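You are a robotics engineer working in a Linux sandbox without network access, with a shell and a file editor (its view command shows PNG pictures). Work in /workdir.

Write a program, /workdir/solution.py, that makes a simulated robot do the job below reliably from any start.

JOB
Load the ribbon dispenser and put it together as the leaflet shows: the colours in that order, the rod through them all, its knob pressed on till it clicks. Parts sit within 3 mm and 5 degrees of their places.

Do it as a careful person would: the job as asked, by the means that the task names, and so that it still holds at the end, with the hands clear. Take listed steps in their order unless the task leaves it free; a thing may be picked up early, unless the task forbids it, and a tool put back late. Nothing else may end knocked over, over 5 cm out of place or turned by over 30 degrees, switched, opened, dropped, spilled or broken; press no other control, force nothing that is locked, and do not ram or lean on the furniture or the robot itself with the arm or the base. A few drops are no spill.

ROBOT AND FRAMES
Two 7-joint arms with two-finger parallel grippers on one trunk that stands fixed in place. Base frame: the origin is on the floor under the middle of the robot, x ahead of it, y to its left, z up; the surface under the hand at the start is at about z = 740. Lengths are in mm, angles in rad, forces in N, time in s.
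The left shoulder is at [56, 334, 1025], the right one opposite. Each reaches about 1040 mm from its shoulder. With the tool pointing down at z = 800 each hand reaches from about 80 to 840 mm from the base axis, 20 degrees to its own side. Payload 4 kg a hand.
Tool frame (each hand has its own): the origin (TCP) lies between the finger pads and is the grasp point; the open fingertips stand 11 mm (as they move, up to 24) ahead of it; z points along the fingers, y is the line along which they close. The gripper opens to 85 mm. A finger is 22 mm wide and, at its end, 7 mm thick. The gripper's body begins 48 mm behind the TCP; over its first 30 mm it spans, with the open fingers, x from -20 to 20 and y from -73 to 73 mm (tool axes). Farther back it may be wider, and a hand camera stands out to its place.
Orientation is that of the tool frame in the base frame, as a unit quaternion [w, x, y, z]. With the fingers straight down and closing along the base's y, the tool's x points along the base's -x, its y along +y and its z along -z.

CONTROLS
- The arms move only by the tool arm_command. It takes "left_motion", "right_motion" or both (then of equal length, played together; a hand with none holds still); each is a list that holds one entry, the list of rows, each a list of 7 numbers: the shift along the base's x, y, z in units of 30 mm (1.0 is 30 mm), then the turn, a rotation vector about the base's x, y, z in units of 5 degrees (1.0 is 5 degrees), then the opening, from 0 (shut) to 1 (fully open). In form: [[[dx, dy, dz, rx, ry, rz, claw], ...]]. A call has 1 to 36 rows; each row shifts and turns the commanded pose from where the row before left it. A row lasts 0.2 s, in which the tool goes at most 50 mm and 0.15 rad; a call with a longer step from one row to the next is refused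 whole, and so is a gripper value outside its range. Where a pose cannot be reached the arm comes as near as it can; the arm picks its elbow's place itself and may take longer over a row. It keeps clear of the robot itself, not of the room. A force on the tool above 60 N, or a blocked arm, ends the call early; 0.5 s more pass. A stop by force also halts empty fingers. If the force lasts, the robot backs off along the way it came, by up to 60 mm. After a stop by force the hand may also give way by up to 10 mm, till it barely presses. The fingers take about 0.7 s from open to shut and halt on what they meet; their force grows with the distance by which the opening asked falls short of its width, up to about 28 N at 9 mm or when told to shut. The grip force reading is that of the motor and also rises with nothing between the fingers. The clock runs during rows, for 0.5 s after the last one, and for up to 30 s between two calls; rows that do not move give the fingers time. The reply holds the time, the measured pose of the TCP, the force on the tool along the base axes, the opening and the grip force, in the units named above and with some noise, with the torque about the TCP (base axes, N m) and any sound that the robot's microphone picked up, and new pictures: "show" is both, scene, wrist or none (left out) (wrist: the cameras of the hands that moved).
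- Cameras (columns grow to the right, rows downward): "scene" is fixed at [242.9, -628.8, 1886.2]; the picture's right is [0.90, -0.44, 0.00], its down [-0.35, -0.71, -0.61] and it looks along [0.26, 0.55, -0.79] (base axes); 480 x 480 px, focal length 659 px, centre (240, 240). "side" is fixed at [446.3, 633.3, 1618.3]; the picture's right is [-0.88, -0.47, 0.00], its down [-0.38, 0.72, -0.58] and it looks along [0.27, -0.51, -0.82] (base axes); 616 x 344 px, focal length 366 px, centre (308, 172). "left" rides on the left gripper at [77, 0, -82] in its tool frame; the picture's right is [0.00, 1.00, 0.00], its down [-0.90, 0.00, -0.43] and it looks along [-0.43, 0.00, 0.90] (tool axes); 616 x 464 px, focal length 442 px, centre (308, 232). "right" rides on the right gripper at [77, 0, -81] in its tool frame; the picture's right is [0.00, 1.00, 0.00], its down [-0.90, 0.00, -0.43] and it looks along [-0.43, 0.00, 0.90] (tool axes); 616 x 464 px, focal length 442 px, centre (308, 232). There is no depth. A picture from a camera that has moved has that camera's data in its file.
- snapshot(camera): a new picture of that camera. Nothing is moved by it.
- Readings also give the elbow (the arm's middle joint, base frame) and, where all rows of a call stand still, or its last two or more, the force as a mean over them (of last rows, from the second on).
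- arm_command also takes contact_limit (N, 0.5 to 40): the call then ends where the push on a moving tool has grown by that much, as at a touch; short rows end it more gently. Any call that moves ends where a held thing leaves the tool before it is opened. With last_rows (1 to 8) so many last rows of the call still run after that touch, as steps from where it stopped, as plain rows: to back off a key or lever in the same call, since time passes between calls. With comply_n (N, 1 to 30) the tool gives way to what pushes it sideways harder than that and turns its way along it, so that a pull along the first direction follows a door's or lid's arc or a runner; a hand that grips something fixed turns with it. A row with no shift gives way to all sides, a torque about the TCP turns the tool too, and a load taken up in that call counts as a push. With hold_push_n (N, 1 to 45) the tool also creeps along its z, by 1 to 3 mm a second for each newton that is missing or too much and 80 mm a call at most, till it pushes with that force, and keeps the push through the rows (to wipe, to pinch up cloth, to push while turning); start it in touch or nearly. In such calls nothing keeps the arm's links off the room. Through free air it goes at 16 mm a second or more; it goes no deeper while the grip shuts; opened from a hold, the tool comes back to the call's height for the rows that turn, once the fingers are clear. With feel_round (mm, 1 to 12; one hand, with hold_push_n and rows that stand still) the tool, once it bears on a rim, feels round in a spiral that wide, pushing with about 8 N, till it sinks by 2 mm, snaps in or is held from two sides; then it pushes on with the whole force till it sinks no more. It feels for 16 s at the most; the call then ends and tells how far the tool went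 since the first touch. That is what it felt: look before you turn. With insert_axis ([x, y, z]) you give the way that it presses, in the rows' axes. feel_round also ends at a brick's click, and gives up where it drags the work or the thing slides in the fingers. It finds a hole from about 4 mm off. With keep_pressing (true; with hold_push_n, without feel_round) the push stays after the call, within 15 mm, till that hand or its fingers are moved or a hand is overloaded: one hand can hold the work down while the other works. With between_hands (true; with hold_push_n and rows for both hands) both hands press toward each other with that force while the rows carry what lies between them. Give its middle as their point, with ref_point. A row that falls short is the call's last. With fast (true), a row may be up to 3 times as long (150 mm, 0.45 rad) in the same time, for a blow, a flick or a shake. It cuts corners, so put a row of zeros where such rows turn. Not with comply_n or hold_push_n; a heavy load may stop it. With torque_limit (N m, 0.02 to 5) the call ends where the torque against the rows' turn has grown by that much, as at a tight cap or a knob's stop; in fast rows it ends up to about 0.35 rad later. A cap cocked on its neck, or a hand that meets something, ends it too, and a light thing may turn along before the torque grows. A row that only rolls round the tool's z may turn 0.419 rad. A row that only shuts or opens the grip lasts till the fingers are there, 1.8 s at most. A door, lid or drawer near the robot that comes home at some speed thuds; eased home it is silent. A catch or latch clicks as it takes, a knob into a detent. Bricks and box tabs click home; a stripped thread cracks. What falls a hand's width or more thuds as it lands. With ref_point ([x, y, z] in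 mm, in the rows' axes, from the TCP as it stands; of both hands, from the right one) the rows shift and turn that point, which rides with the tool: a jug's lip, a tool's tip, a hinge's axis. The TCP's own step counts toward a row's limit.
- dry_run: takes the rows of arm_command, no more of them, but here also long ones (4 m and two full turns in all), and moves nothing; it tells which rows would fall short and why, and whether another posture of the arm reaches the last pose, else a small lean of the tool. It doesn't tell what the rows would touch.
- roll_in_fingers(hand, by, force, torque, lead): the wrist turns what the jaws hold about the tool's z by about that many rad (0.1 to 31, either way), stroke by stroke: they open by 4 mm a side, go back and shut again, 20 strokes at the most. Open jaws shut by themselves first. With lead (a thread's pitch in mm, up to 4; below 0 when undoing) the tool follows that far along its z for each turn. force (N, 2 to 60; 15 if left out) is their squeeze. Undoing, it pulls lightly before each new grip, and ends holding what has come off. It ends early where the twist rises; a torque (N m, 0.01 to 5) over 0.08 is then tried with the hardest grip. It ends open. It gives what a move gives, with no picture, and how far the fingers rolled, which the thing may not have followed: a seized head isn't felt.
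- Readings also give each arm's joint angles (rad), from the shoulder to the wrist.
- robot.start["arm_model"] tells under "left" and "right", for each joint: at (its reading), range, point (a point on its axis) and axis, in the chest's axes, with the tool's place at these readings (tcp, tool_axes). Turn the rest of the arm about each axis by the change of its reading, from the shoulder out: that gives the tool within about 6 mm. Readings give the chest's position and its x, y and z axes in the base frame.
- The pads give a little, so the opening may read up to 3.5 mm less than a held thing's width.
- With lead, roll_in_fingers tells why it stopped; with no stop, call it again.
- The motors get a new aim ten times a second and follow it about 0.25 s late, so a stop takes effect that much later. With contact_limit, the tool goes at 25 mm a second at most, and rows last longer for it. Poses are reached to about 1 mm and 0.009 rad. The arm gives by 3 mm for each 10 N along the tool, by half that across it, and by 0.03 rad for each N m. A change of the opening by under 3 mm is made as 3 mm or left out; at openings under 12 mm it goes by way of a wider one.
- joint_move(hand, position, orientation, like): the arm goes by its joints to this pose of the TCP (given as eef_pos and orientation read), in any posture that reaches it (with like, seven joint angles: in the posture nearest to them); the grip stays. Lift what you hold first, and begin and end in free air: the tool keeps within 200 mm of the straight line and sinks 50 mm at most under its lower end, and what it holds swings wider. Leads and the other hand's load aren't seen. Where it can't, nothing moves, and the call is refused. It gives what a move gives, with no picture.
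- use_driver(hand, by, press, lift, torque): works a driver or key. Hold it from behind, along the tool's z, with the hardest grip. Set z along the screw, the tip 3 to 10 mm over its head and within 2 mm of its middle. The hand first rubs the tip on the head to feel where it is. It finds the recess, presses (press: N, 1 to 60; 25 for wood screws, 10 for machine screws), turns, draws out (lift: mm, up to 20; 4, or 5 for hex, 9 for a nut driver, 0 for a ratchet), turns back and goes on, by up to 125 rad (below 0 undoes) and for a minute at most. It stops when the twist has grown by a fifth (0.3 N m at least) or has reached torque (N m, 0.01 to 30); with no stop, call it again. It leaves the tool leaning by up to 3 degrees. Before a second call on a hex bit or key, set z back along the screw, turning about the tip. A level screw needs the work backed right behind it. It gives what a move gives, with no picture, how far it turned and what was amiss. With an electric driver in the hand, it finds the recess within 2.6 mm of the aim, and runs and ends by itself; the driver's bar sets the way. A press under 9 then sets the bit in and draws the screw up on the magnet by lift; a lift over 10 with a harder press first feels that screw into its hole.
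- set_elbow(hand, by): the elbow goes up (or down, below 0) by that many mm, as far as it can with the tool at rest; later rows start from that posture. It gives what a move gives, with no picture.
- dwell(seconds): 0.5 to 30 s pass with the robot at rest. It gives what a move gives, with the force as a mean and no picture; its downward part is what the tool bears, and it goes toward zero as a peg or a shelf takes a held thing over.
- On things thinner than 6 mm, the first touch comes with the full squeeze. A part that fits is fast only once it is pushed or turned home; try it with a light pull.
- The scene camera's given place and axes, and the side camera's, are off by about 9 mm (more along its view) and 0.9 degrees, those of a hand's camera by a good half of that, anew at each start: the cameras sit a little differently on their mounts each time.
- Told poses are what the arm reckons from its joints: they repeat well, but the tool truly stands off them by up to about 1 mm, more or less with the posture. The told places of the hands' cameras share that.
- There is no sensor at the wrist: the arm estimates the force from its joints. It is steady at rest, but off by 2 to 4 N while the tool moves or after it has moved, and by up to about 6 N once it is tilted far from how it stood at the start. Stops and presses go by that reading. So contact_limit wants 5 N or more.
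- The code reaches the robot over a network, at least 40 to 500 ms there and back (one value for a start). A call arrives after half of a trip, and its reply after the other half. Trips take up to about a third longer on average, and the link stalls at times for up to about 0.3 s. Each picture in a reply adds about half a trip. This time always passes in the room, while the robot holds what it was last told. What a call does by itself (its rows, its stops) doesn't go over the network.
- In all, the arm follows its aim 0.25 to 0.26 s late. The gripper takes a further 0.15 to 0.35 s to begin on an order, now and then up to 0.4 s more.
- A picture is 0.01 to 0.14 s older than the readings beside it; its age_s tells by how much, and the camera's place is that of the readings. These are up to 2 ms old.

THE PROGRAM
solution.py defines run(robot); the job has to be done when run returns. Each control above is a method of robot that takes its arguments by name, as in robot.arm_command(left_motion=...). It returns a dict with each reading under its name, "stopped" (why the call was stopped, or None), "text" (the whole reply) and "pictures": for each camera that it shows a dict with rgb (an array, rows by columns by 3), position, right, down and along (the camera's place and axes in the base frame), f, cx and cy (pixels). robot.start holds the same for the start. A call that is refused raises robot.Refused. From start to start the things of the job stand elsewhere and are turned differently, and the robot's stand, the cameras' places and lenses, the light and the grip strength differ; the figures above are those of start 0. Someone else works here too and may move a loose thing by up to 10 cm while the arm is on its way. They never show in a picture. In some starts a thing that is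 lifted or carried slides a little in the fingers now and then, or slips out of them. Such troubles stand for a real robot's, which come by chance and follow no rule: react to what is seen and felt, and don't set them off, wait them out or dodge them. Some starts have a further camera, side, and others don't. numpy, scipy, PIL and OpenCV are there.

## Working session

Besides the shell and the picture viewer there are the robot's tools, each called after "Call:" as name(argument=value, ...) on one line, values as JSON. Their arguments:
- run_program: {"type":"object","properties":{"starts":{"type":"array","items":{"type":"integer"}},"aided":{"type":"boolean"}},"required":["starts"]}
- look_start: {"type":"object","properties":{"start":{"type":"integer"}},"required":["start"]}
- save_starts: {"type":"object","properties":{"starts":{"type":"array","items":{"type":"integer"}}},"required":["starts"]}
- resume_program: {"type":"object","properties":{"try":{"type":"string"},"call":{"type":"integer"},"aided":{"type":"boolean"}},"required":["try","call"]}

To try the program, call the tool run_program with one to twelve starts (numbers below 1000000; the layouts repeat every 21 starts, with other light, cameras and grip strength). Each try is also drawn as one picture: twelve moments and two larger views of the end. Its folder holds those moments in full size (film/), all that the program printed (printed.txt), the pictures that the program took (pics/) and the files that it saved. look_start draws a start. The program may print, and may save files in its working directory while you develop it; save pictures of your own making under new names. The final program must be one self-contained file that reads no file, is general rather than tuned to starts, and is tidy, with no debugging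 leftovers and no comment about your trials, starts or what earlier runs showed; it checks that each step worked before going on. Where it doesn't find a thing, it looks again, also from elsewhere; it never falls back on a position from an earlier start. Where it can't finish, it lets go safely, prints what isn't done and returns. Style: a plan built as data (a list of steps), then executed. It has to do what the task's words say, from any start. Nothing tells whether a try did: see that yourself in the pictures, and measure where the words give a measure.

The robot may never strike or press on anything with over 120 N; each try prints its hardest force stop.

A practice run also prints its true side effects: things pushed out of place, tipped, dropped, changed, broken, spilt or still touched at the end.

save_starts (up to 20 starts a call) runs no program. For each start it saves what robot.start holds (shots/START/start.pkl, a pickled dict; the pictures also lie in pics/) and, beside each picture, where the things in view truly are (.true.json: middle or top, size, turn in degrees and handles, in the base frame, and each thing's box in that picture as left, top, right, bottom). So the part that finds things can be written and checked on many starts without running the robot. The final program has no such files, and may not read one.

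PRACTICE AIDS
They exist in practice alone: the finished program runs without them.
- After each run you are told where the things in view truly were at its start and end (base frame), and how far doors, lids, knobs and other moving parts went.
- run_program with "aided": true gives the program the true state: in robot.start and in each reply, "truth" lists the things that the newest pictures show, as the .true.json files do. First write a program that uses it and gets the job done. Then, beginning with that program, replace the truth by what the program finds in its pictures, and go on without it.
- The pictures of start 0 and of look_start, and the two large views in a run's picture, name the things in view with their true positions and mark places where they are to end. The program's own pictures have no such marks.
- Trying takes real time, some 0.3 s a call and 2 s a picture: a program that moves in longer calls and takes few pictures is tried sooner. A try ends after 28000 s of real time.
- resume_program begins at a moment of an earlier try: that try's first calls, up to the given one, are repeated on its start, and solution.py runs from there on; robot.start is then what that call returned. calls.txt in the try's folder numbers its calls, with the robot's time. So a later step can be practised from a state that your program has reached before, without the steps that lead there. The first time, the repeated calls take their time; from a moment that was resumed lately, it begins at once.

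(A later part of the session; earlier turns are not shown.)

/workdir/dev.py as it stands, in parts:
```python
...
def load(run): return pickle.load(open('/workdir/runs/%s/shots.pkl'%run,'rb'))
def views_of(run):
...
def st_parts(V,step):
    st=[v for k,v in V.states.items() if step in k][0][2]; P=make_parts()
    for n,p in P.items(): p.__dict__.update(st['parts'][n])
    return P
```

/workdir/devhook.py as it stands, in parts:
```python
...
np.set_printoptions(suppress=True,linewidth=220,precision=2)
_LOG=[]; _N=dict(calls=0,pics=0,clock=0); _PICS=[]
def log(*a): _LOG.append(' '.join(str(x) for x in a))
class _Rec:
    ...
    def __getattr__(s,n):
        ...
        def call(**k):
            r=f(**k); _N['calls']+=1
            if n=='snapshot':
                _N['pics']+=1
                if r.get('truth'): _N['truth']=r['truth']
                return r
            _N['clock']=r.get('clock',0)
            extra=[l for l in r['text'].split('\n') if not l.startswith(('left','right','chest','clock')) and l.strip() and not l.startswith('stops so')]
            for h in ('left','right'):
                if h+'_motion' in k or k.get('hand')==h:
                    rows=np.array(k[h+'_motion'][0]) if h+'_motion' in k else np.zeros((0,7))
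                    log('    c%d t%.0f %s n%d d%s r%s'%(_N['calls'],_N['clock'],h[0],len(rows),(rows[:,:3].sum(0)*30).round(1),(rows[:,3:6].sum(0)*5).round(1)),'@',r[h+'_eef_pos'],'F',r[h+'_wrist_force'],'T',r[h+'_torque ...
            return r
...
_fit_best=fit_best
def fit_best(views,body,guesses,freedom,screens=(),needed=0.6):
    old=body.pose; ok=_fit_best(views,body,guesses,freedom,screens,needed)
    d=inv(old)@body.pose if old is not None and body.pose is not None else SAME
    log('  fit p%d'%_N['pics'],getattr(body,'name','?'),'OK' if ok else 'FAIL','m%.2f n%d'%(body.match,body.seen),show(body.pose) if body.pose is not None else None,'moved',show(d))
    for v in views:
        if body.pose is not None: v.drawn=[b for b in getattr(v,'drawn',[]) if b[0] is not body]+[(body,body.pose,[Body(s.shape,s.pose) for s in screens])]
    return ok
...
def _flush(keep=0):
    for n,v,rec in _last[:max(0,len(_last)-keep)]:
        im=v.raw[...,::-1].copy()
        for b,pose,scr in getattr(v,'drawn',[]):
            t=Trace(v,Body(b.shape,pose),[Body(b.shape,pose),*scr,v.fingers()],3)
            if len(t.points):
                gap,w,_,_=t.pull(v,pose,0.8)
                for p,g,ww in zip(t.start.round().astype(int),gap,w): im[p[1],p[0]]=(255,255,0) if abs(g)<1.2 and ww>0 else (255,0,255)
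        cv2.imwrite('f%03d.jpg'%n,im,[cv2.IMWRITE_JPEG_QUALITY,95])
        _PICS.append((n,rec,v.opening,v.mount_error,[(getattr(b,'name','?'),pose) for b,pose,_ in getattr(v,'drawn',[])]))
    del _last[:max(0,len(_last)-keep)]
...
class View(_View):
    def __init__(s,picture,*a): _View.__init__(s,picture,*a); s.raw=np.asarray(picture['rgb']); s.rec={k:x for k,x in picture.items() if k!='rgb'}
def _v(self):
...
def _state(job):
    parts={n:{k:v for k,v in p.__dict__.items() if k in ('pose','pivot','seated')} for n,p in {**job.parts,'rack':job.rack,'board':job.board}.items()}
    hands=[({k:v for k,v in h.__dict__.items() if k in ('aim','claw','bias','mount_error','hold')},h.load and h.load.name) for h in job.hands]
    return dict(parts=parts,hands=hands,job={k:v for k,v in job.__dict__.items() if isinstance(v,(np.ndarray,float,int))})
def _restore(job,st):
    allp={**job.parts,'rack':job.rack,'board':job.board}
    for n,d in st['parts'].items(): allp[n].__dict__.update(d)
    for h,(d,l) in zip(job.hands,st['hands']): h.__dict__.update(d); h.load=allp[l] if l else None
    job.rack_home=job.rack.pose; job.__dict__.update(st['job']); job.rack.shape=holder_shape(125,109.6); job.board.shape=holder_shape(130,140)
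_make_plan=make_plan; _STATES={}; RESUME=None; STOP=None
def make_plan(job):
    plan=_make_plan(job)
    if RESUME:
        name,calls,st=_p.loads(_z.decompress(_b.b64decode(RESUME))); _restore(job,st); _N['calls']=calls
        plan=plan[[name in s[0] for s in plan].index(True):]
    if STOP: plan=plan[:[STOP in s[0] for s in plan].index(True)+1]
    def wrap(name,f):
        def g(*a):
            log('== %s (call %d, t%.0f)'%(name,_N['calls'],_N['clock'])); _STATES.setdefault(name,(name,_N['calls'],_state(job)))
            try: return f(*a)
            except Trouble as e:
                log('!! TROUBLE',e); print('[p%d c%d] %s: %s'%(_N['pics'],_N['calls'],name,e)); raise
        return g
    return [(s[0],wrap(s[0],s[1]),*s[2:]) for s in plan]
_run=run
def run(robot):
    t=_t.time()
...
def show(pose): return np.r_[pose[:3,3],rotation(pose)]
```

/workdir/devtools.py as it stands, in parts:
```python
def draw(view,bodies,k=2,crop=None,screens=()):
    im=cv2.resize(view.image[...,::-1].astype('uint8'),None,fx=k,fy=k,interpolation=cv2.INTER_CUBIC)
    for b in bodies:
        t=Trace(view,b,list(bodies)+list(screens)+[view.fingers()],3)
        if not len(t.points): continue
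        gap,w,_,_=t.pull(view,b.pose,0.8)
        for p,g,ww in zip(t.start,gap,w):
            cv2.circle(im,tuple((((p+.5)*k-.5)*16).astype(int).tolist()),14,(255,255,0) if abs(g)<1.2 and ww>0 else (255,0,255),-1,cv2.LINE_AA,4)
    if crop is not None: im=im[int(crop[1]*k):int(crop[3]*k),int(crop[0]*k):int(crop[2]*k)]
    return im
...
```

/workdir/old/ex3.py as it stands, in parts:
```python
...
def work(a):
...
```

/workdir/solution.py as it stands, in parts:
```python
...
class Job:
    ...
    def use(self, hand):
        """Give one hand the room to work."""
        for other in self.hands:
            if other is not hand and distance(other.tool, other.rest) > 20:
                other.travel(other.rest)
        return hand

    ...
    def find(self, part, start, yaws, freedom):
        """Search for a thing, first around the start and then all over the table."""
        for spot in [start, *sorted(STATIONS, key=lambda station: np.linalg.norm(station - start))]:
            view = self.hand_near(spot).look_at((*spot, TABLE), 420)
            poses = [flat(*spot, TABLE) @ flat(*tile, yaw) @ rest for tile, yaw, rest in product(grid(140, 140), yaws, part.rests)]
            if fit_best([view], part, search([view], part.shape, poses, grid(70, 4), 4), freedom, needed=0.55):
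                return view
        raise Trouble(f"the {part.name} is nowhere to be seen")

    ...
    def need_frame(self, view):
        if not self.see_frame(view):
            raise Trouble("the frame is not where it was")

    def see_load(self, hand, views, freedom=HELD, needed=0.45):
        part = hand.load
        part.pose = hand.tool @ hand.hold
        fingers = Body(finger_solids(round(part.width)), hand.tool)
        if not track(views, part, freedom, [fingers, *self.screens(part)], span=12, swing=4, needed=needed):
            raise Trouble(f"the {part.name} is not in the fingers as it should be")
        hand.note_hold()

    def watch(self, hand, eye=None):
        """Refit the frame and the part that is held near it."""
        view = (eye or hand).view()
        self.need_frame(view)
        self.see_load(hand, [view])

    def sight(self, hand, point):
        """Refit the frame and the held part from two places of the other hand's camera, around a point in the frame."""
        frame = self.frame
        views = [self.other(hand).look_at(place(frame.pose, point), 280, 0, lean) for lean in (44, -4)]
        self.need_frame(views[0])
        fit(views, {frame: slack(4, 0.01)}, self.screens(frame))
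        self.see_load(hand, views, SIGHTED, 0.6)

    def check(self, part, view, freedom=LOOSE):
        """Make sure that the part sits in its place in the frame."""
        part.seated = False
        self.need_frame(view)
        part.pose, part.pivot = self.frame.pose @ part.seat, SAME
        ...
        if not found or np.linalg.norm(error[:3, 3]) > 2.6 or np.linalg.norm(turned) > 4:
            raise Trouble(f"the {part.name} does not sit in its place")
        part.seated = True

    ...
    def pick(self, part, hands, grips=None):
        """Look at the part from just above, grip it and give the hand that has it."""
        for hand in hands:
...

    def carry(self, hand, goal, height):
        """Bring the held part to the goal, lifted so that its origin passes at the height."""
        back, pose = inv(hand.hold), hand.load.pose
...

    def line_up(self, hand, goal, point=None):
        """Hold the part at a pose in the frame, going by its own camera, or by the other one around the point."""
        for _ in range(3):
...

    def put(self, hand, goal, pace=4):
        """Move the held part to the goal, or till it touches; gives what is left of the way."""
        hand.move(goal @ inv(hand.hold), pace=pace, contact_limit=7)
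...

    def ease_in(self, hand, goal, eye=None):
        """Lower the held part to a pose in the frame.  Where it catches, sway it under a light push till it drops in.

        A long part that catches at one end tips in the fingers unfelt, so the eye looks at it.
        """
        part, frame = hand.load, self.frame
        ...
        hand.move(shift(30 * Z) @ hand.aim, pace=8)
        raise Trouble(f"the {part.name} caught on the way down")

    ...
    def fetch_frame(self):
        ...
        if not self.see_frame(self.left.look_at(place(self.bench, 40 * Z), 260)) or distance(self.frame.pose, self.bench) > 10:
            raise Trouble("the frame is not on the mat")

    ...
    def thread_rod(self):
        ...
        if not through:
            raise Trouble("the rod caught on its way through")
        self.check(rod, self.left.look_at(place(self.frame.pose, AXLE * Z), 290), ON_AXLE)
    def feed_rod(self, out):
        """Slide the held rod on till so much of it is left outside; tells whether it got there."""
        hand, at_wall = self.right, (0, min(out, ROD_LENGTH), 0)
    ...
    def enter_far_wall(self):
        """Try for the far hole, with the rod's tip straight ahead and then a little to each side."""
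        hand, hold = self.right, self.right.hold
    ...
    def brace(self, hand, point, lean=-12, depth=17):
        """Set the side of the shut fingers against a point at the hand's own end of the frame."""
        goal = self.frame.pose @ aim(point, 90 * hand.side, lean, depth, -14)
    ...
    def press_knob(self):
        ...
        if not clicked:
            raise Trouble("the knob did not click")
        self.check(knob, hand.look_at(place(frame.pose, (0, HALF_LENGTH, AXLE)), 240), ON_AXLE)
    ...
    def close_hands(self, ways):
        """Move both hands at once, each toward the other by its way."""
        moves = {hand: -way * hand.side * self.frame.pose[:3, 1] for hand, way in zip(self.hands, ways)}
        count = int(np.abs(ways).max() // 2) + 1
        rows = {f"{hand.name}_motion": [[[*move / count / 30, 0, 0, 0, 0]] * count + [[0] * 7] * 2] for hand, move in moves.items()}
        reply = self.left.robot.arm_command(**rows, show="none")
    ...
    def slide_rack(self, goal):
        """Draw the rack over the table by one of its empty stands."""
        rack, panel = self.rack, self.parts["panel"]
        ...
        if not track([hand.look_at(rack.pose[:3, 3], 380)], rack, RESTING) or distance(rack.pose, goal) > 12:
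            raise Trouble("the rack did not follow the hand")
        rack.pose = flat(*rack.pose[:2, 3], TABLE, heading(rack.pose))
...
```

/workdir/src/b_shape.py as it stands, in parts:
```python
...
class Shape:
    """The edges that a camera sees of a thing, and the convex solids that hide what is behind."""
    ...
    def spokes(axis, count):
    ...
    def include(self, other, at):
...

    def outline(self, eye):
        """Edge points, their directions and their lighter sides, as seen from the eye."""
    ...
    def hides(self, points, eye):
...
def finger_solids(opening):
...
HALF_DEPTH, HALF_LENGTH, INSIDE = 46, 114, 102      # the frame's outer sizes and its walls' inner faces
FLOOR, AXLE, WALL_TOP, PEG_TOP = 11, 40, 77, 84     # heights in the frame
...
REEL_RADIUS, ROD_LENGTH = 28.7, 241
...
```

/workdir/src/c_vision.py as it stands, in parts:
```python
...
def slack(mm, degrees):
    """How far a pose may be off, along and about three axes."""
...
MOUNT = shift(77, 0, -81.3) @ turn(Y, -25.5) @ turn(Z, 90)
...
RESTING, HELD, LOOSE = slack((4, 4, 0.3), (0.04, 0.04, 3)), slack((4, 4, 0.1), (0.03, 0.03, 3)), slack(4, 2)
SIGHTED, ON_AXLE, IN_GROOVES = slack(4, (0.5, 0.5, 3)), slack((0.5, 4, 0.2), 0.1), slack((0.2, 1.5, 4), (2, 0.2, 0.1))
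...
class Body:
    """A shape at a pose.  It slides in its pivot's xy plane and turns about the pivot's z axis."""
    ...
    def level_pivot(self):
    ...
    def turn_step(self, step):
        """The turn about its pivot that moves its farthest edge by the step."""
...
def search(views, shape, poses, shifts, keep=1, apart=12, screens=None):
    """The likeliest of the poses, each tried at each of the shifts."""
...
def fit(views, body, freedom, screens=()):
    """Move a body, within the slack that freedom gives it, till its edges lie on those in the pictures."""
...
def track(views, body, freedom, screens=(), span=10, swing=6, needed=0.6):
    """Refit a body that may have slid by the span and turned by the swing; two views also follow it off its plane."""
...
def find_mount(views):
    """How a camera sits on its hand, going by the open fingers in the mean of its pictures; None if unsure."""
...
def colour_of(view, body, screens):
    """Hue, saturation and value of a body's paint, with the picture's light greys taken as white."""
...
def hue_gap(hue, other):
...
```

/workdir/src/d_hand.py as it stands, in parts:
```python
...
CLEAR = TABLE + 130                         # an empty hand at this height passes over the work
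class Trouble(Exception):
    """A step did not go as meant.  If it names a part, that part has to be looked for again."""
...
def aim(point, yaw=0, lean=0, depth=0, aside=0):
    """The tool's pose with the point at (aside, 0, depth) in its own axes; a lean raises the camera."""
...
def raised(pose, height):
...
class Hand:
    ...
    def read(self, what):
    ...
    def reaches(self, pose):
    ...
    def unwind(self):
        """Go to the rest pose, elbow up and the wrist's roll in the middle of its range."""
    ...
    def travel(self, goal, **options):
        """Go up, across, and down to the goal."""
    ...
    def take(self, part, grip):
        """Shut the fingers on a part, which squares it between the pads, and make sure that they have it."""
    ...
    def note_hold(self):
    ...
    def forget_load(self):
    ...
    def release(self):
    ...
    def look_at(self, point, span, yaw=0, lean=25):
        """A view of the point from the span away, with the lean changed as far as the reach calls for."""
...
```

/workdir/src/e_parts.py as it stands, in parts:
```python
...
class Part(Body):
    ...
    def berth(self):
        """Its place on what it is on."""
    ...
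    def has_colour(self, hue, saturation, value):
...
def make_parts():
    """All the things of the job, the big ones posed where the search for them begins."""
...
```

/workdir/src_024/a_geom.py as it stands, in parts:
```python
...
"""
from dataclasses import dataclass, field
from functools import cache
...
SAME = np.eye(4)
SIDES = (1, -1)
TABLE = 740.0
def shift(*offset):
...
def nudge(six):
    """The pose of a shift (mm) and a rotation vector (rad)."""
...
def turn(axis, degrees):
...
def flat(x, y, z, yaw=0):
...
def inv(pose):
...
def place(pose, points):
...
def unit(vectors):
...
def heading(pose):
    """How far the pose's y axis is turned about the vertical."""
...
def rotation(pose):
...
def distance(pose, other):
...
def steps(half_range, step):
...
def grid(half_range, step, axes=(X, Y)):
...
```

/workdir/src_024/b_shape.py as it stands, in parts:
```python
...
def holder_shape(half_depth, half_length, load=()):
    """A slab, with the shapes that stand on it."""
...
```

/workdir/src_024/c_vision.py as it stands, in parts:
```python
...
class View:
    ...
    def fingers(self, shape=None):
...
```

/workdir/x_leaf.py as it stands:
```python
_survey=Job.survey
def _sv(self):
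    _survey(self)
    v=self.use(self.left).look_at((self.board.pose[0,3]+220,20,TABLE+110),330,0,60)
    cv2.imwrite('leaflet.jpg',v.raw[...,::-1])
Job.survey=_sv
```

```bash
cd /workdir && ls && wc -l src/*.py && grep -n "def find_mount\|def colour_of\|def level_pivot\|def slab_shape\|def take\|class Trouble" src/*.py && grep -h -B1 -A2 "held thing left" runs/*/log.txt | cut -c1-330
```

```text
L
build.py
dev.py
devhook.py
devtools.py
leaf.py
montage.py
old
pics
runs
shots
solution.py
src
src_023
src_024
start0
sv.py
t1.py
t2.py
tab.py
v
x1.py
x_leaf.py
   83 src/a_geom.py
  222 src/b_shape.py
  227 src/c_vision.py
  155 src/d_hand.py
   74 src/e_parts.py
  383 src/f_job.py
   26 src/g_plan.py
 1170 total
src/b_shape.py:213:def slab_shape(half_depth, half_length):
src/c_vision.py:23:    def level_pivot(self):
src/c_vision.py:200:def find_mount(views):
src/c_vision.py:211:def colour_of(view, body, screens):
src/d_hand.py:9:class Trouble(Exception):
src/d_hand.py:116:    def take(self, part, grip):
```

```bash
cd /workdir && grep -r -h -A2 "held thing left" runs/*/printed.txt | cut -c1-420; grep -r -l "held thing left" runs/*/printed.txt
```

```text
   !! stopped in row 3 (left hand): the held thing left the tool; the commanded pose is now the measured one ['stopped in row 3 (left hand): the held thing left the tool; the commanded pose is now the measured one']
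carried tcp [554.4  20.2 813.4] o 0.0  |  
over0 tcp [756.8 445.3 886.4] o 68.4  | ply rack [945 565 547] y-90 t0 
runs/006_start3/printed.txt
```

```bash
cd /workdir && cat > src/f_job.py <<'EOF'
# ---------------------------------------------------------------- the job

STATIONS = [np.array((x, y)) for x in (680, 450) for y in (-480, -240, 50, 330, 560)]   # between them they show the table
HOVER = 70
OVER_REELS = 56     # fingertips at a groove stay this high, clear of the reels


class Job:
    def __init__(self, robot):
        self.left, self.right = self.hands = Hand(robot, "left"), Hand(robot, "right")
        self.parts = parts = make_parts()
        self.board, self.rack, self.frame = parts["board"], parts["rack"], parts["frame"]
        self.reels = [part for part in parts.values() if part.hue is not None]
        self.lost = None        # the part to look for before going on
        self.bench = None       # where the frame is to stand for the work
        self.rack_home = None   # where the rack stood before it was drawn near
        self.clicked = False    # whether the knob has latched

    # ---- looking

    def settle(self):
        """Let the parts follow what they are on."""
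        for part in self.parts.values():
            if part.on:
                part.pose = part.on.pose @ part.berth

    def screens(self, part):
        """The things that may stand in the way of a look at this one."""
        self.settle()
        return [other for other in self.parts.values() if other is not part and distance(other.pose, part.pose) < 300]

    def use(self, hand):
        """Give one hand the room to work."""
        other = self.other(hand)
        if distance(other.tool, other.rest) > 20:
            other.travel(other.rest)
        return hand

    def other(self, hand):
        return self.left if hand is self.right else self.right

    def eye_near(self, spot):
        """The empty hand that is nearer to the spot."""
        return self.use(min(self.hands, key=lambda hand: (bool(hand.load), -hand.side * spot[1])))

    def overviews(self, part):
        """Spots with a view of each: first where the part was last seen, then all over the table."""
        last = part.pose[:2, 3].copy()
        for spot in [last, *sorted(STATIONS, key=lambda station: np.linalg.norm(station - last))]:
            with suppress(Trouble):
                yield spot, self.eye_near(spot).look_at((*spot, TABLE), 420)

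    def find_base(self, base):
        """Search for the frame or a holder, along with what is on it."""
        laden = Body(Shape())
        laden.shape.include(base.shape, 0 * X)
        for part in self.parts.values():
            if part.on is base:
                laden.shape.include(part.shape, part.berth[:3, 3])
        yaws = heading(base.pose) + steps(70, 2)
        for spot, view in self.overviews(base):
            poses = [flat(*(spot + tile[:2]), TABLE, yaw) for tile, yaw in product(grid(140, 140), yaws)]
            if fit_best([view], laden, search([view], laden.shape, poses, grid(70, 4), 4), RESTING, needed=0.55):
                base.pose = flat(*laden.pose[:2, 3], TABLE, heading(laden.pose))
                self.settle()
                return view
        raise Trouble("is nowhere to be seen", base)

    def sightings(self, part, spot, view, known):
        """Where the view seems to show the part, best first: near the known poses or lying anywhere."""
        yaws = heading(known[0]) + steps(180, min(12, part.turn_step(5)))
        poses = [flat(*(spot + tile[:2]), TABLE + 4, yaw) @ rest for tile, yaw, rest in product(grid(140, 140), yaws, part.rests)]
        guesses = search([view], part.shape, poses, grid(70, 4), 12)
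        guesses += [search([view], part.shape, [pose], grid(16, 2))[0] for pose in known]
        trials = [Body(part.shape, pose) for pose in guesses]
        for trial in trials:
            fit([view], trial, LOOSE, self.screens(part))
        likely = [trial for trial in trials if trial.match > 0.35 and part.has_colour(*colour_of(view, trial, []))]
        return sorted(likely, key=lambda trial: -trial.match)

    def find_part(self, part):
        """Search for a loose part, and make sure of it in two closer views."""
        at_home, part.on = part.on is part.holder, None
        if at_home:
            self.find_base(part.holder)
        known = [part.pose, part.holder.pose @ part.home, self.frame.pose @ part.seat]
        for spot, view in self.overviews(part):
            for trial in self.sightings(part, spot, view, known)[:2]:
                part.pose, middle = trial.pose, place(trial.pose, part.shape.middle())
                part.level_pivot()
                views = [self.eye_near(middle).look_at(middle, 290, 0, lean) for lean in (44, 8)]
                if track(views, part, LOOSE, self.screens(part), span=24):
                    self.see_frame(views[0])
                    return self.note_seat(part)
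        part.pose = known[0]
        raise Trouble("is nowhere to be seen", part)

    def see_frame(self, view):
        frame = self.frame
        frame.pose = flat(*frame.pose[:2, 3], TABLE, heading(frame.pose))
        return track([view], frame, RESTING, self.screens(frame))

    def need_frame(self, view):
        if not self.see_frame(view):
            raise Trouble("is not where it was", self.frame)

    def see_load(self, hand, views, freedom=HELD, needed=0.45):
        """Refit the held part, which may have slid in the fingers."""
        part = hand.load
        part.pose = hand.tool @ hand.hold
        screens = [Body(finger_solids(round(part.width)), hand.tool), *self.screens(part)]
        if not (track(views, part, freedom, screens, 12, 4, 0.7) or track(views, part, freedom, screens, 20, 30, needed)):
            raise Trouble("is not in the fingers as it should be", part)
        hand.note_hold()

    def watch(self, hand, eye=None):
        """Refit the frame and the part that is held near it."""
        view = (eye or hand).view()
        self.need_frame(view)
        self.see_load(hand, [view])

    def sight(self, hand, point):
        """Refit the frame and the held part from two places of the other hand's camera, around a point in the frame."""
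        frame = self.frame
        views = [self.other(hand).look_at(place(frame.pose, point), 280, 0, lean) for lean in (44, -4)]
        self.need_frame(views[0])
        fit(views, frame, slack(4, 0.01), self.screens(frame))
        self.see_load(hand, views, SIGHTED, 0.6)

    def note_seat(self, part):
        """Note, and tell, whether the part as last seen sits in its place in the frame."""
        errors = [inv(self.frame.pose @ part.seat) @ part.pose @ spin for spin in part.spins]
        sits = any(np.linalg.norm(error[:3, 3]) < 2.6 and np.linalg.norm(rotation(error)) < 4.5 for error in errors)
        part.on = self.frame if sits and (self.clicked or part.name != "knob") else None
        return bool(part.on)

    def check(self, part, view, freedom=LOOSE):
        """Make sure that the part sits in its place in the frame."""
        self.need_frame(view)
        part.pose, part.pivot = self.frame.pose @ part.seat, SAME
        if not (track([view], part, freedom, self.screens(part), span=4, swing=2, needed=0.5) and self.note_seat(part)):
            raise Trouble("does not sit in its place", part)

    # ---- handling

    def has_room(self, part, tool):
        """Whether the open fingers can come down to this pose without meeting the table or another thing."""
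        corners, above = place(tool, finger_solids(part.opening).corners), tool[:3, 3] + 2000 * Z
        return corners[:, 2].min() > TABLE and not any(
            other.shape.hides(place(inv(other.pose), corners), place(inv(other.pose), above)).any()
            for other in self.screens(part))

    def choose_grip(self, part, hands, grips):
        """The best hand, pose of the part and grip that come from above and are within reach; None if there is none."""
        poses = sorted((part.pose @ spin for spin in part.spins), key=lambda pose: -round(pose[2, 2], 3))
        choices = []
        for pose, grip, hand in product(poses, grips, hands):
            tool = pose @ grip
            camera_side, closing, pointing = tool[2, :3]
            from_above = camera_side > -0.66 and abs(closing) < 0.45 and pointing < -0.5
            if from_above and not hand.load and hand.reaches(tool) and hand.reaches(shift(HOVER * Z) @ tool):
                choices.append((hand, pose, grip))
                if self.has_room(part, tool):
                    return choices[-1]
        return choices[0] if choices else None

    def pick(self, part, hands, grips=None):
        """Look at the part from just above, grip it and give the hand that has it."""
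        for hand in hands:
            if hand.load is part:
                return hand
        choice = self.choose_grip(part, hands, grips or part.grips)
        if not choice:
            raise Trouble("cannot be gripped where it lies", part)
        hand, pose, grip = choice
        self.use(hand).travel(shift(HOVER * Z) @ pose @ grip, opening=part.opening)
        view, seen = hand.view(), Body(part.shape, pose)
        seen.level_pivot()
        if not track([view], seen, RESTING, self.screens(part)):
            raise Trouble("is not where it was", part)
        part.on, part.pose, goal = None, seen.pose, seen.pose @ grip
        hand.move(shift(35 * unit(Z - goal[:3, 1] * goal[2, 1])) @ goal)
        if hand.move(goal, pace=8, contact_limit=8):
            raise Trouble("is not free to be gripped", part)
        hand.take(part, grip)
        return hand

    def pick_round(self, part):
        """Take a reel or the knob in the left hand, by way of the mat if it lies wrong for that."""
        if self.right.load is part or not (self.left.load is part or self.choose_grip(part, [self.left], part.grips)):
            hand = self.pick(part, self.hands, part.spare_grips)
            spin = rotation(turn(Z, -heading(part.pose)) @ part.pose)[1] if abs(part.pose[2, 1]) < 0.3 else 0
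            self.lay_down(hand, shift(-HALF_DEPTH - 60, -10, 0) @ part.rests[0] @ turn(Y, spin))
            if not track([hand.view()], part, RESTING, span=25):
                raise Trouble("is not on the mat", part)
        return self.pick(part, [self.left])

    def lay_down(self, hand, pose):
        """Set the held part on the table at a pose in the frame's axes, and ease the fingers off it."""
        part, goal = hand.load, self.frame.pose @ pose
        self.carry(hand, shift(12 * Z) @ goal, goal[2, 3] + 100)
        self.put(hand, shift(-1.5 * Z) @ goal)
        hand.move(opening=part.width + 4, pause=5, pressing=True)
        self.leave(hand)
        part.pose = goal
        part.level_pivot()

    def carry(self, hand, goal, height):
        """Bring the held part to the goal, lifted so that its origin passes at the height."""
        back, pose = inv(hand.hold), hand.load.pose
        hand.move(raised(pose, height) @ back, pace=15)
        hand.move(raised(goal, height) @ back, goal @ back, pace=30)

    def line_up(self, hand, goal, point=None):
        """Hold the part at a pose in the frame, going by its own camera, or by the other one around the point."""
        for _ in range(3):
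            if point is None:
                self.watch(hand)
            else:
                self.sight(hand, point)
            before = hand.aim
            hand.move(self.frame.pose @ goal @ inv(hand.hold), pace=10)
            if distance(before, hand.aim) < 5 and np.linalg.norm(rotation(inv(before) @ hand.aim)) < 1.5:
                return

    def put(self, hand, goal, pace=4):
        """Move the held part to the goal, or till it touches; gives what is left of the way."""
        hand.move(goal @ inv(hand.hold), pace=pace, contact_limit=7)
        return distance(hand.load.pose, goal)

    def ease_in(self, hand, goal, eye=None):
        """Lower the held part to a pose in the frame.  Where it catches, sway it under a light push till it drops in.

        A long part that catches at one end tips in the fingers unfelt, so the eye looks at it.
        """
        part, frame = hand.load, self.frame
        ends = [side * INSIDE * Y for side in SIDES] if eye else [0 * Y]
        for size in (0, 3, 5, 7):
            self.put(hand, frame.pose @ goal)
            if size:
                pushed = shift(-Z) @ hand.aim
                ways = [side * size * axis for axis in frame.pose[:3, :2].T for side in (1, -1, 0)]
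                hand.move(pushed, *[shift(way) @ pushed for way in ways], pace=1.5, pressing=True)
                self.put(hand, frame.pose @ goal)
            if eye:
                self.watch(hand, eye)
            if np.max(place(inv(frame.pose @ goal) @ part.pose, ends)[:, 2]) < 3:
                return
        hand.move(shift(30 * Z) @ hand.aim, pace=8)
        raise Trouble("caught on the way down", part)

    def leave(self, hand):
        hand.release()
        hand.move(shift(HOVER * Z) @ hand.aim)

    def draw_off(self, hand, goal):
        """If the held rod or knob is on the frame's axle, draw it along that to a pose in the frame; tells whether it was."""
        x, y, z = (inv(self.frame.pose @ goal) @ hand.load.pose)[:3, 3]
        on_axle = np.hypot(x, z) < 8 and -1 < y * hand.side / -abs(goal[1, 3] - hand.load.seat[1, 3]) < 1.2
        if on_axle:
            hand.move(shift(-y * self.frame.pose[:3, 1]) @ hand.aim, pace=8)
        return on_axle

    def brace(self, hand, point, lean=-12, depth=17):
        """Set the side of the shut fingers against a point at the hand's own end of the frame."""
        goal = self.frame.pose @ aim(point, 90 * hand.side, lean, depth, -14)
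        hand.travel(shift(20 * hand.side * self.frame.pose[:3, 1]) @ goal, opening=0)
        hand.move(goal, pace=5, contact_limit=10)

    def stand_off(self, hand):
        hand.move(shift(15 * hand.side * self.frame.pose[:3, 1]) @ hand.aim, pressing=True)
        hand.move(shift(HOVER * Z) @ hand.aim)

    # ---- getting ready

    def ready_hand(self, hand):
        hand.unwind()
        views = [hand.look_at((x + np.random.uniform(-30, 30), y * hand.side, TABLE), 420) for x, y in ((620, 220), (660, 380))]
        mount = find_mount(views)
        hand.travel(hand.rest)
        if mount is None:
            raise Trouble(f"the {hand.name} camera does not show its fingers clearly")
        hand.mount = mount

    def survey(self):
        self.find_base(self.board)
        view = self.find_base(self.rack)
        hues = np.nan_to_num([colour_of(view, reel, self.reels)[0] for reel in self.reels], nan=170)
        homes, gaps = [reel.home for reel in self.reels], [hue_gap(hues, reel.hue) ** 2 for reel in self.reels]
        for reel, stand in zip(self.reels, linear_sum_assignment(gaps)[1]):
            reel.home = homes[stand]
        self.find_base(self.frame)
        rack_corners = place(self.rack.pose, [(125 * side, -110, 0) for side in SIDES])
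        self.bench = flat(min(500, self.board.pose[0, 3] - 210), min(0, rack_corners[:, 1].min() - 160), TABLE)

    def fetch_frame(self):
        hand = self.pick(self.frame, self.hands)
        self.carry(hand, shift(8 * Z) @ self.bench, TABLE + 30)
        self.put(hand, shift(-3 * Z) @ self.bench)
        self.leave(hand)
        self.need_frame(self.eye_near(Y).look_at(place(self.bench, 40 * Z), 260))
        if distance(self.frame.pose, self.bench) > 15:
            raise Trouble("the frame is not on the mat")

    # ---- the reels and the rod

    def load_reel(self, reel):
        hand = self.pick_round(reel)
        above = shift(52 * Z) @ reel.seat
        self.carry(hand, self.frame.pose @ above, TABLE + PEG_TOP + REEL_RADIUS + 8)
        self.line_up(hand, above)
        self.ease_in(hand, shift(Z) @ reel.seat)
        self.leave(hand)
        self.check(reel, hand.view())

    def thread_rod(self, rod):
        hand = self.pick(rod, [self.right])
        outside = shift(-(ROD_LENGTH + 22) * Y) @ rod.seat
        start = self.frame.pose @ outside
        if not self.draw_off(hand, outside):
            self.carry(hand, shift(rod.pose[0, 3] - start[0, 3], 0, 16) @ start, TABLE + 56)
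            self.carry(hand, start, TABLE + 56)
        self.line_up(hand, outside, (0, -HALF_LENGTH, AXLE))
        self.brace(self.left, (0, HALF_LENGTH, AXLE + 22))
        through = all(map(self.feed_rod, (ROD_LENGTH + 4, 215, 125, 33))) and self.enter_far_wall()
        if through:
            self.feed_rod(-3)
            self.leave(hand)
        else:
            self.draw_off(hand, outside)
        self.stand_off(self.left)
        if not through:
            raise Trouble("the rod caught on its way through")
        self.check(rod, self.left.look_at(place(self.frame.pose, AXLE * Z), 290), ON_AXLE)

    def feed_rod(self, out):
        """Slide the held rod on till so much of it is left outside; tells whether it got there."""
        hand, at_wall = self.right, (0, min(out, ROD_LENGTH), 0)
        way = place(self.frame.pose @ shift(0, -out, -0.4) @ hand.load.seat, at_wall) - place(hand.load.pose, at_wall)
        return not hand.move(shift(way) @ hand.aim, pace=4, contact_limit=8)

    def enter_far_wall(self):
        """Try for the far hole, with the rod's tip straight ahead and then a little to each side."""
        hand, hold = self.right, self.right.hold
        for axis in (0 * X, *Shape.spokes(Y, 6), *(1.8 * Shape.spokes(Y, 5))):
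            hand.hold = hold @ turn(axis, 0.5)
            hand.move(self.frame.pose @ shift(-33 * Y) @ hand.load.seat @ inv(hand.hold), pace=4)
            if self.feed_rod(13):
                return True
        return False

    # ---- the knob

    def press_knob(self, knob):
        frame, hand = self.frame, self.pick_round(knob)
        self.draw_off(hand, shift(20 * Y) @ knob.seat)
        self.carry(hand, frame.pose @ shift(0, 10, 95) @ knob.seat, TABLE + 135)
        self.watch(hand)
        hand.move(*[frame.pose @ shift(0, 20, z) @ knob.seat @ inv(hand.hold) for z in (30, 0.5)], pace=12)
        self.brace(self.right, (0, -HALF_LENGTH - 20, AXLE))
        if self.slip_knob_on():
            self.squeeze()
            hand.release()
            if not self.clicked:
                self.stand_off(hand)
                self.brace(hand, (0, HALF_LENGTH + 22, AXLE), 0, 5)
                self.squeeze()
        for each in self.hands:
            self.stand_off(each)
        if not self.clicked:
            raise Trouble("did not click", knob)
        self.check(knob, hand.look_at(place(frame.pose, (0, HALF_LENGTH, AXLE)), 240), ON_AXLE)

    def slip_knob_on(self):
        hand, seat = self.left, self.frame.pose @ self.left.load.seat
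        for x, z in ((0, 0.5), (0, 3), (0, -2), (2.5, 0.5), (-2.5, 0.5)):
            hand.move(seat @ shift(x, 18, z) @ inv(hand.hold), pace=4)
            if self.put(hand, seat @ shift(x, 1, z), pace=3) < 3.5:
                return True
        return False

    def close_hands(self, ways):
        """Move both hands at once, each toward the other by its way."""
        moves = {hand: -way * hand.side * self.frame.pose[:3, 1] for hand, way in zip(self.hands, ways)}
        count = int(np.abs(ways).max() // 2) + 1
        rows = {f"{hand.name}_motion": [[[*move / count / 30, 0, 0, 0, 0]] * count + [[0] * 7] * 2] for hand, move in moves.items()}
        reply = self.left.robot.arm_command(**rows, show="none")
        for hand, move in moves.items():
            hand.reply = reply
            hand.aim = hand.tool if reply["stopped"] else shift(move) @ hand.aim
        return reply

    def squeeze(self):
        """Press the rod and its knob together between the hands, harder and harder till it clicks."""
        along, gap = self.frame.pose[:3, 1], np.inf
        for _ in range(22):
            reply = self.close_hands((2, 2))
            self.clicked = any(sound in reply["text"] for sound in ("snap", "click"))
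            push, last, gap = self.left.read("wrist_force") @ along, gap, distance(self.left.tool, self.right.tool)
            if self.clicked or reply["stopped"] or push > 44 or (push > 12 and last - gap > 3):
                break
        self.close_hands([hand.side * (hand.aim - hand.tool)[:3, 3] @ along for hand in self.hands])

    # ---- the plates and the lid

    def slot_plate(self, plate):
        hand = self.pick(plate, [self.left if plate.holder is self.rack else self.right])
        eye, over = self.other(hand), shift((WALL_TOP - FLOOR) * Z) @ plate.seat
        self.carry(hand, self.frame.pose @ shift(15 * Z) @ over, TABLE + PEG_TOP + 12)
        self.line_up(hand, shift(15 * Z) @ over, (plate.seat[0, 3], 150 * eye.side, WALL_TOP))
        self.ease_in(hand, shift(-7 * Z) @ over, eye)
        tips = place(plate.seat @ inv(hand.hold), [(11 * side, 0, 25) for side in SIDES])[:, 2].min()
        self.put(hand, self.frame.pose @ shift(max(OVER_REELS - tips, 1) * Z) @ plate.seat)
        hand.move(opening=12, pause=5, pressing=True)
        hand.forget_load()
        hand.move(shift(HOVER * Z) @ hand.aim, pace=15)
        self.check(plate, eye.view(), IN_GROOVES)

    def slide_rack(self, goal):
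        """Draw the rack over the table by one of its empty stands."""
        rack = self.rack
        hand = self.pick(rack, [self.left])
        hand.move(shift((goal - rack.pose)[:3, 3] * [1, 1, 0]) @ hand.aim, pace=8)
        self.leave(hand)
        if not track([hand.look_at(rack.pose[:3, 3], 380)], rack, RESTING) or distance(rack.pose, goal) > 12:
            raise Trouble("did not follow the hand", rack)
        rack.pose = flat(*rack.pose[:2, 3], TABLE, heading(rack.pose))
        self.settle()

    def draw_rack_near(self):
        panel = self.parts["panel"]
        if self.rack_home is None:
            self.rack_home = self.rack.pose
        for way in range(0, 200, 10):
            if self.left.reaches(shift(-way, 0, HOVER) @ panel.pose @ panel.grips[0]):
                return way and self.slide_rack(shift(-(way + 8) * X) @ self.rack.pose)

    def put_rack_back(self):
        if distance(self.rack.pose, self.rack_home) > 8:
            self.slide_rack(self.rack_home)

    def put_lid_on(self, lid):
        hand = self.pick(lid, [self.right])
        above = shift(20 * Z) @ lid.seat
        self.carry(hand, self.frame.pose @ above, TABLE + PEG_TOP + 20)
        self.line_up(hand, above, (0, 170, WALL_TOP))
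        self.ease_in(hand, lid.seat, self.left)
        self.leave(hand)
        self.check(lid, self.left.view())

    # ---- after a trouble, and at the end

    def lift_hands(self):
        for hand in self.hands:
            if not hand.load:
                hand.move(raised(hand.aim, CLEAR))

    def recover(self):
        """Look for what was lost, and bring the frame back to the mat if it has strayed while empty."""
        part, frame = self.lost, self.frame
        self.lift_hands()
        if part and not any(hand.load is part for hand in self.hands):
            self.find_part(part) if part.holder else self.find_base(part)
        self.lost = None
        if part is frame and self.bench is not None and not any(reel.on is frame for reel in self.reels):
            if distance(frame.pose, self.bench) > 15 or abs(heading(frame.pose)) > 6:
                self.fetch_frame()

    def finish(self):
        """Set down whatever is still held, and take the hands clear."""
        self.lift_hands()
        for hand in self.hands:
            if hand.load in (self.frame, self.rack):
                self.leave(hand)
            elif hand.load:
                self.lay_down(self.use(hand), shift(-HALF_DEPTH - 60, 0, 0) @ hand.load.rests[0])
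        for hand in self.hands:
            hand.travel(hand.rest)


EOF
cat > src/g_plan.py <<'EOF'
# ---------------------------------------------------------------- the plan

TRIES = 6


def make_plan(job):
    """What to do, in order: a name, the method that does and checks it, and what that works on."""
    parts = job.parts
    return [
        ("ready the right hand", job.ready_hand, job.right),
        ("ready the left hand", job.ready_hand, job.left),
        ("find the parts", job.survey),
        ("stand the frame on the mat", job.fetch_frame),
        *[(f"load the {reel.name}", job.load_reel, reel) for reel in job.reels],
        ("thread the rod", job.thread_rod, parts["rod"]),
        ("press the knob on", job.press_knob, parts["knob"]),
        ("slot in the guide", job.slot_plate, parts["guide"]),
        ("draw the rack within reach", job.draw_rack_near),
        ("slot in the back panel", job.slot_plate, parts["panel"]),
        ("put the rack back", job.put_rack_back),
        ("put the lid on", job.put_lid_on, parts["lid"]),
        ("take the hands clear", job.finish),
    ]


def attempt(robot, job, name, action, *things):
    """Do a step, over again where it goes wrong; tells whether it got done."""
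    for tried in range(TRIES):
        try:
            if tried:
                job.recover()
            if not any(isinstance(thing, Part) and thing.on is job.frame for thing in things):
                action(*things)
            return True
        except Trouble as trouble:
            print(f"{name}: {trouble}")
            job.lost = trouble.part or job.lost
        except robot.Refused as refusal:
            print(f"{name}: {refusal}")
    return False


def run(robot):
    job = Job(robot)
    plan = make_plan(job)
    for index, step in enumerate(plan):
        if not attempt(robot, job, *step):
            attempt(robot, job, *plan[-1])
            print("Not done:", "; ".join(name for name, *_ in plan[index:-1]))
            return
    print("The dispenser is loaded and put together.")
EOF
python - <<'EOF'
def sub(path,pairs):
    s=open(path).read()
    for a,b in pairs:
        assert s.count(a)==1,(path,a,s.count(a))
        s=s.replace(a,b)
    open(path,'w').write(s)
sub('src/a_geom.py',[("from dataclasses","from contextlib import suppress\nfrom dataclasses")])
sub('src/b_shape.py',[("    def outline(self, eye):",'''    def middle(self):
        return self.outline(1000 * unit(X + Z))[0].mean(0)

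    def outline(self, eye):''')])
sub('devhook.py',[
("    old=body.pose; ok=_fit_best(views,body,guesses,freedom,screens,needed)\n","    old=body.pose; ok=_fit_best(views,body,guesses,freedom,screens,needed); body.name=getattr(body,'name',None) or _NAMES.get(id(body.shape),'?')\n"),
("_LOG=[];","_NAMES={}; _LOG=[];"),
("*scr,v.fingers()],3)","*scr,*v.fingers],3)"),
("gap,w,_,_=t.pull","gap,w,_=t.pull"),
("v.opening,v.mount_error,","v.opening,v.mount,"),
("s.raw=np","s.opening,s.mount=a; s.raw=np"),
("('pose','pivot','seated')} for n,p in {**job.parts,'rack':job.rack,'board':job.board}.items()}","('pose','pivot','home')}|dict(on=p.on and p.on.name) for n,p in job.parts.items()}"),
("'bias','mount_error'","'bias','mount'"),
("    allp={**job.parts,'rack':job.rack,'board':job.board}\n","    allp=job.parts\n"),
("allp[n].__dict__.update(d)\n","allp[n].__dict__.update(d); allp[n].on=allp.get(d['on'])\n"),
("    job.rack_home=job.rack.pose; job.__dict__.update(st['job']); job.rack.shape=holder_shape(125,109.6); job.board.shape=holder_shape(130,140)\n","    job.__dict__.update(st['job']); job.lost=allp.get(st.get('lost'))\n"),
("return dict(parts=parts,hands=hands,","return dict(parts=parts,hands=hands,lost=job.lost and job.lost.name,"),
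("    plan=_make_plan(job)\n","    plan=_make_plan(job); _NAMES.update({id(p.shape):p.name for p in job.parts.values()})\n"),
("        plan=plan[[name in s[0] for s in plan].index(True):]\n","        plan=plan[[name.split('#')[0] in s[0] for s in plan].index(True):]\n        if '#' in name: _N['recover']=True\n"),
("_STATES.setdefault(name,(name,_N['calls'],_state(job)))\n","_STATES.setdefault(name,(name,_N['calls'],_state(job))); _N['step']=name\n            if _N.pop('recover',0): raise Trouble('resumed')\n"),
("log('!! TROUBLE',e); print('[p%d c%d] %s: %s'%(_N['pics'],_N['calls'],name,e)); raise","log('!! TROUBLE',e); print('[p%d c%d]'%(_N['pics'],_N['calls']),end=' '); raise"),
("_run=run\n","""_recover=Job.recover
def _rc(job):
    name='%s#%d'%(_N['step'],_N['calls']); log('== recover',name); _STATES.setdefault(name,(name,_N['calls'],_state(job)))
    try: _recover(job)
    except Trouble as e: log('!! TROUBLE',e); print('[rec p%d c%d]'%(_N['pics'],_N['calls']),end=' '); raise
Job.recover=_rc
_run=run
"""),
])
sub('devtools.py',[("+[view.fingers()],3)","+view.fingers,3)"),("gap,w,_,_=t.pull","gap,w,_=t.pull")])
sub('dev.py',[("            v=View(","            if np.shape(me)==(6,): me=MOUNT@nudge(me)\n            v=View("),("p.__dict__.update(st['parts'][n])","p.__dict__.update(st['parts'][n]); p.on=P.get(st['parts'][n].get('on'))")])
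EOF
cat > t1.py <<'EOF'
exec(open('dev.py').read())
# calibration on survey views of the old runs (right: p3 + a later open-finger view)
for s in (0,2,3,4,5,6):
    V=views_of(f'024_start{s}')
    for n in (3,4):
        v=V[n]; old=inv(v.tool@MOUNT)@v.camera; v.camera=v.tool@MOUNT
        t=time.time(); m=find_mount([v]); print(s,n,show(old),None if m is None else show(inv(MOUNT)@m),round(time.time()-t,1))
EOF
python t1.py
```

```text
0 3 [-7.23  0.97  4.33 -0.27 -0.18 -0.27] [-6.96  1.05  4.26 -0.2  -0.29 -0.18] 0.6
0 4 [ 3.64 -1.99 -8.13  0.16  0.18 -0.7 ] [ 3.66 -2.09 -8.13  0.1   0.19 -0.69] 0.4
2 3 [ 7.47  4.21 -4.18  0.16  0.2   0.34] [ 7.51  4.21 -4.11  0.16  0.17  0.36] 0.4
2 4 [-1.87 -4.83  6.43 -0.17  0.4   0.  ] [-2.2  -4.98  6.49 -0.28  0.52 -0.11] 0.4
3 3 [ 0.75  1.6   1.62  0.15 -0.42 -0.03] [ 0.7   1.59  1.62  0.14 -0.38 -0.02] 0.4
3 4 [-4.28  0.92 16.19  0.13  0.06 -0.07] [-4.95  0.39 16.99 -0.07  0.16 -0.58] 0.4
4 3 [ 2.9  -1.29  9.73 -0.11  0.3   0.34] [ 2.96 -5.32 17.93 -0.25  0.22  0.3 ] 0.4
4 4 [ 0.66 -5.77  8.04  0.   -0.21  0.4 ] [ 0.26 -6.01  8.28 -0.13 -0.05  0.27] 0.4
5 3 [-3.97  4.91 -0.88 -0.16 -0.04  0.08] [-3.71  4.93 -0.86 -0.15 -0.15  0.12] 0.4
5 4 [ 0.33  1.19 -0.73  0.07 -0.12  0.18] [ 0.13  1.27 -0.74  0.12 -0.04  0.13] 0.4
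6 3 [ 6.86  1.26  1.09 -0.21  0.4   0.38] [ 7.04  1.11  1.18 -0.32  0.3   0.41] 0.4
6 4 [-0.53 -3.41 -9.8  -0.2  -0.25  0.52] [-0.58 -3.51 -9.76 -0.27 -0.24  0.5 ] 0.4
```

```bash
cd /workdir && cat > ed.py <<'EOF'
def sub(path,pairs):
    s=open(path).read()
    for a,b in pairs:
        assert s.count(a)==1,(path,a,s.count(a))
        s=s.replace(a,b)
    open(path,'w').write(s)
def between(path,a,b,new):
    s=open(path).read(); i=s.index(a); j=s.index(b,i); open(path,'w').write(s[:i]+new+s[j:])
EOF
python - <<'EOF'
from ed import *
between('src/f_job.py',"    def draw_off(","    def brace(",'''    def draw_off(self, hand, goal, nose=0):
        """If the held part's nose is at the frame's axle, draw it back to a pose in the frame; tells whether it was."""
        part = hand.load
        x, y, z = place(inv(self.frame.pose @ goal) @ part.pose, nose * Y) - nose * Y
        on_axle = np.hypot(x, z) < 8
        if on_axle:
            hand.move(shift(-y * part.pose[:3, 1]) @ hand.aim, pace=8)
        return on_axle

''')
sub('src/f_job.py',[
("if not self.draw_off(hand, outside):","if not self.draw_off(hand, outside, ROD_LENGTH):"),
("            self.draw_off(hand, outside)\n","            self.draw_off(hand, outside, ROD_LENGTH)\n"),
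("""            spin = rotation(turn(Z, -heading(part.pose)) @ part.pose)[1] if abs(part.pose[2, 1]) < 0.3 else 0
            self.lay_down(hand, shift(-HALF_DEPTH - 60, -10, 0) @ part.rests[0] @ turn(Y, spin))
""","            self.lay_down(hand)\n"),
('''    def lay_down(self, hand, pose):
        """Set the held part on the table at a pose in the frame's axes, and ease the fingers off it."""
        part, goal = hand.load, self.frame.pose @ pose
''','''    def lay_down(self, hand):
        """Set the held part on the mat in front of the frame, and ease the fingers off it."""
        part = hand.load
        goal = self.frame.pose @ shift(-HALF_DEPTH - 60, -10, 0) @ part.rests[0]
'''),
("self.lay_down(self.use(hand), shift(-HALF_DEPTH - 60, 0, 0) @ hand.load.rests[0])","self.lay_down(self.use(hand))"),
("self.eye_near(Y).look_at","self.eye_near(self.bench[:3, 3]).look_at"),
("            self.find_part(part) if part.holder else self.find_base(part)\n","            find = self.find_part if part.holder else self.find_base\n            find(part)\n"),
])
EOF
python build.py extra x_leaf.py
```

```text
1397 lines
```

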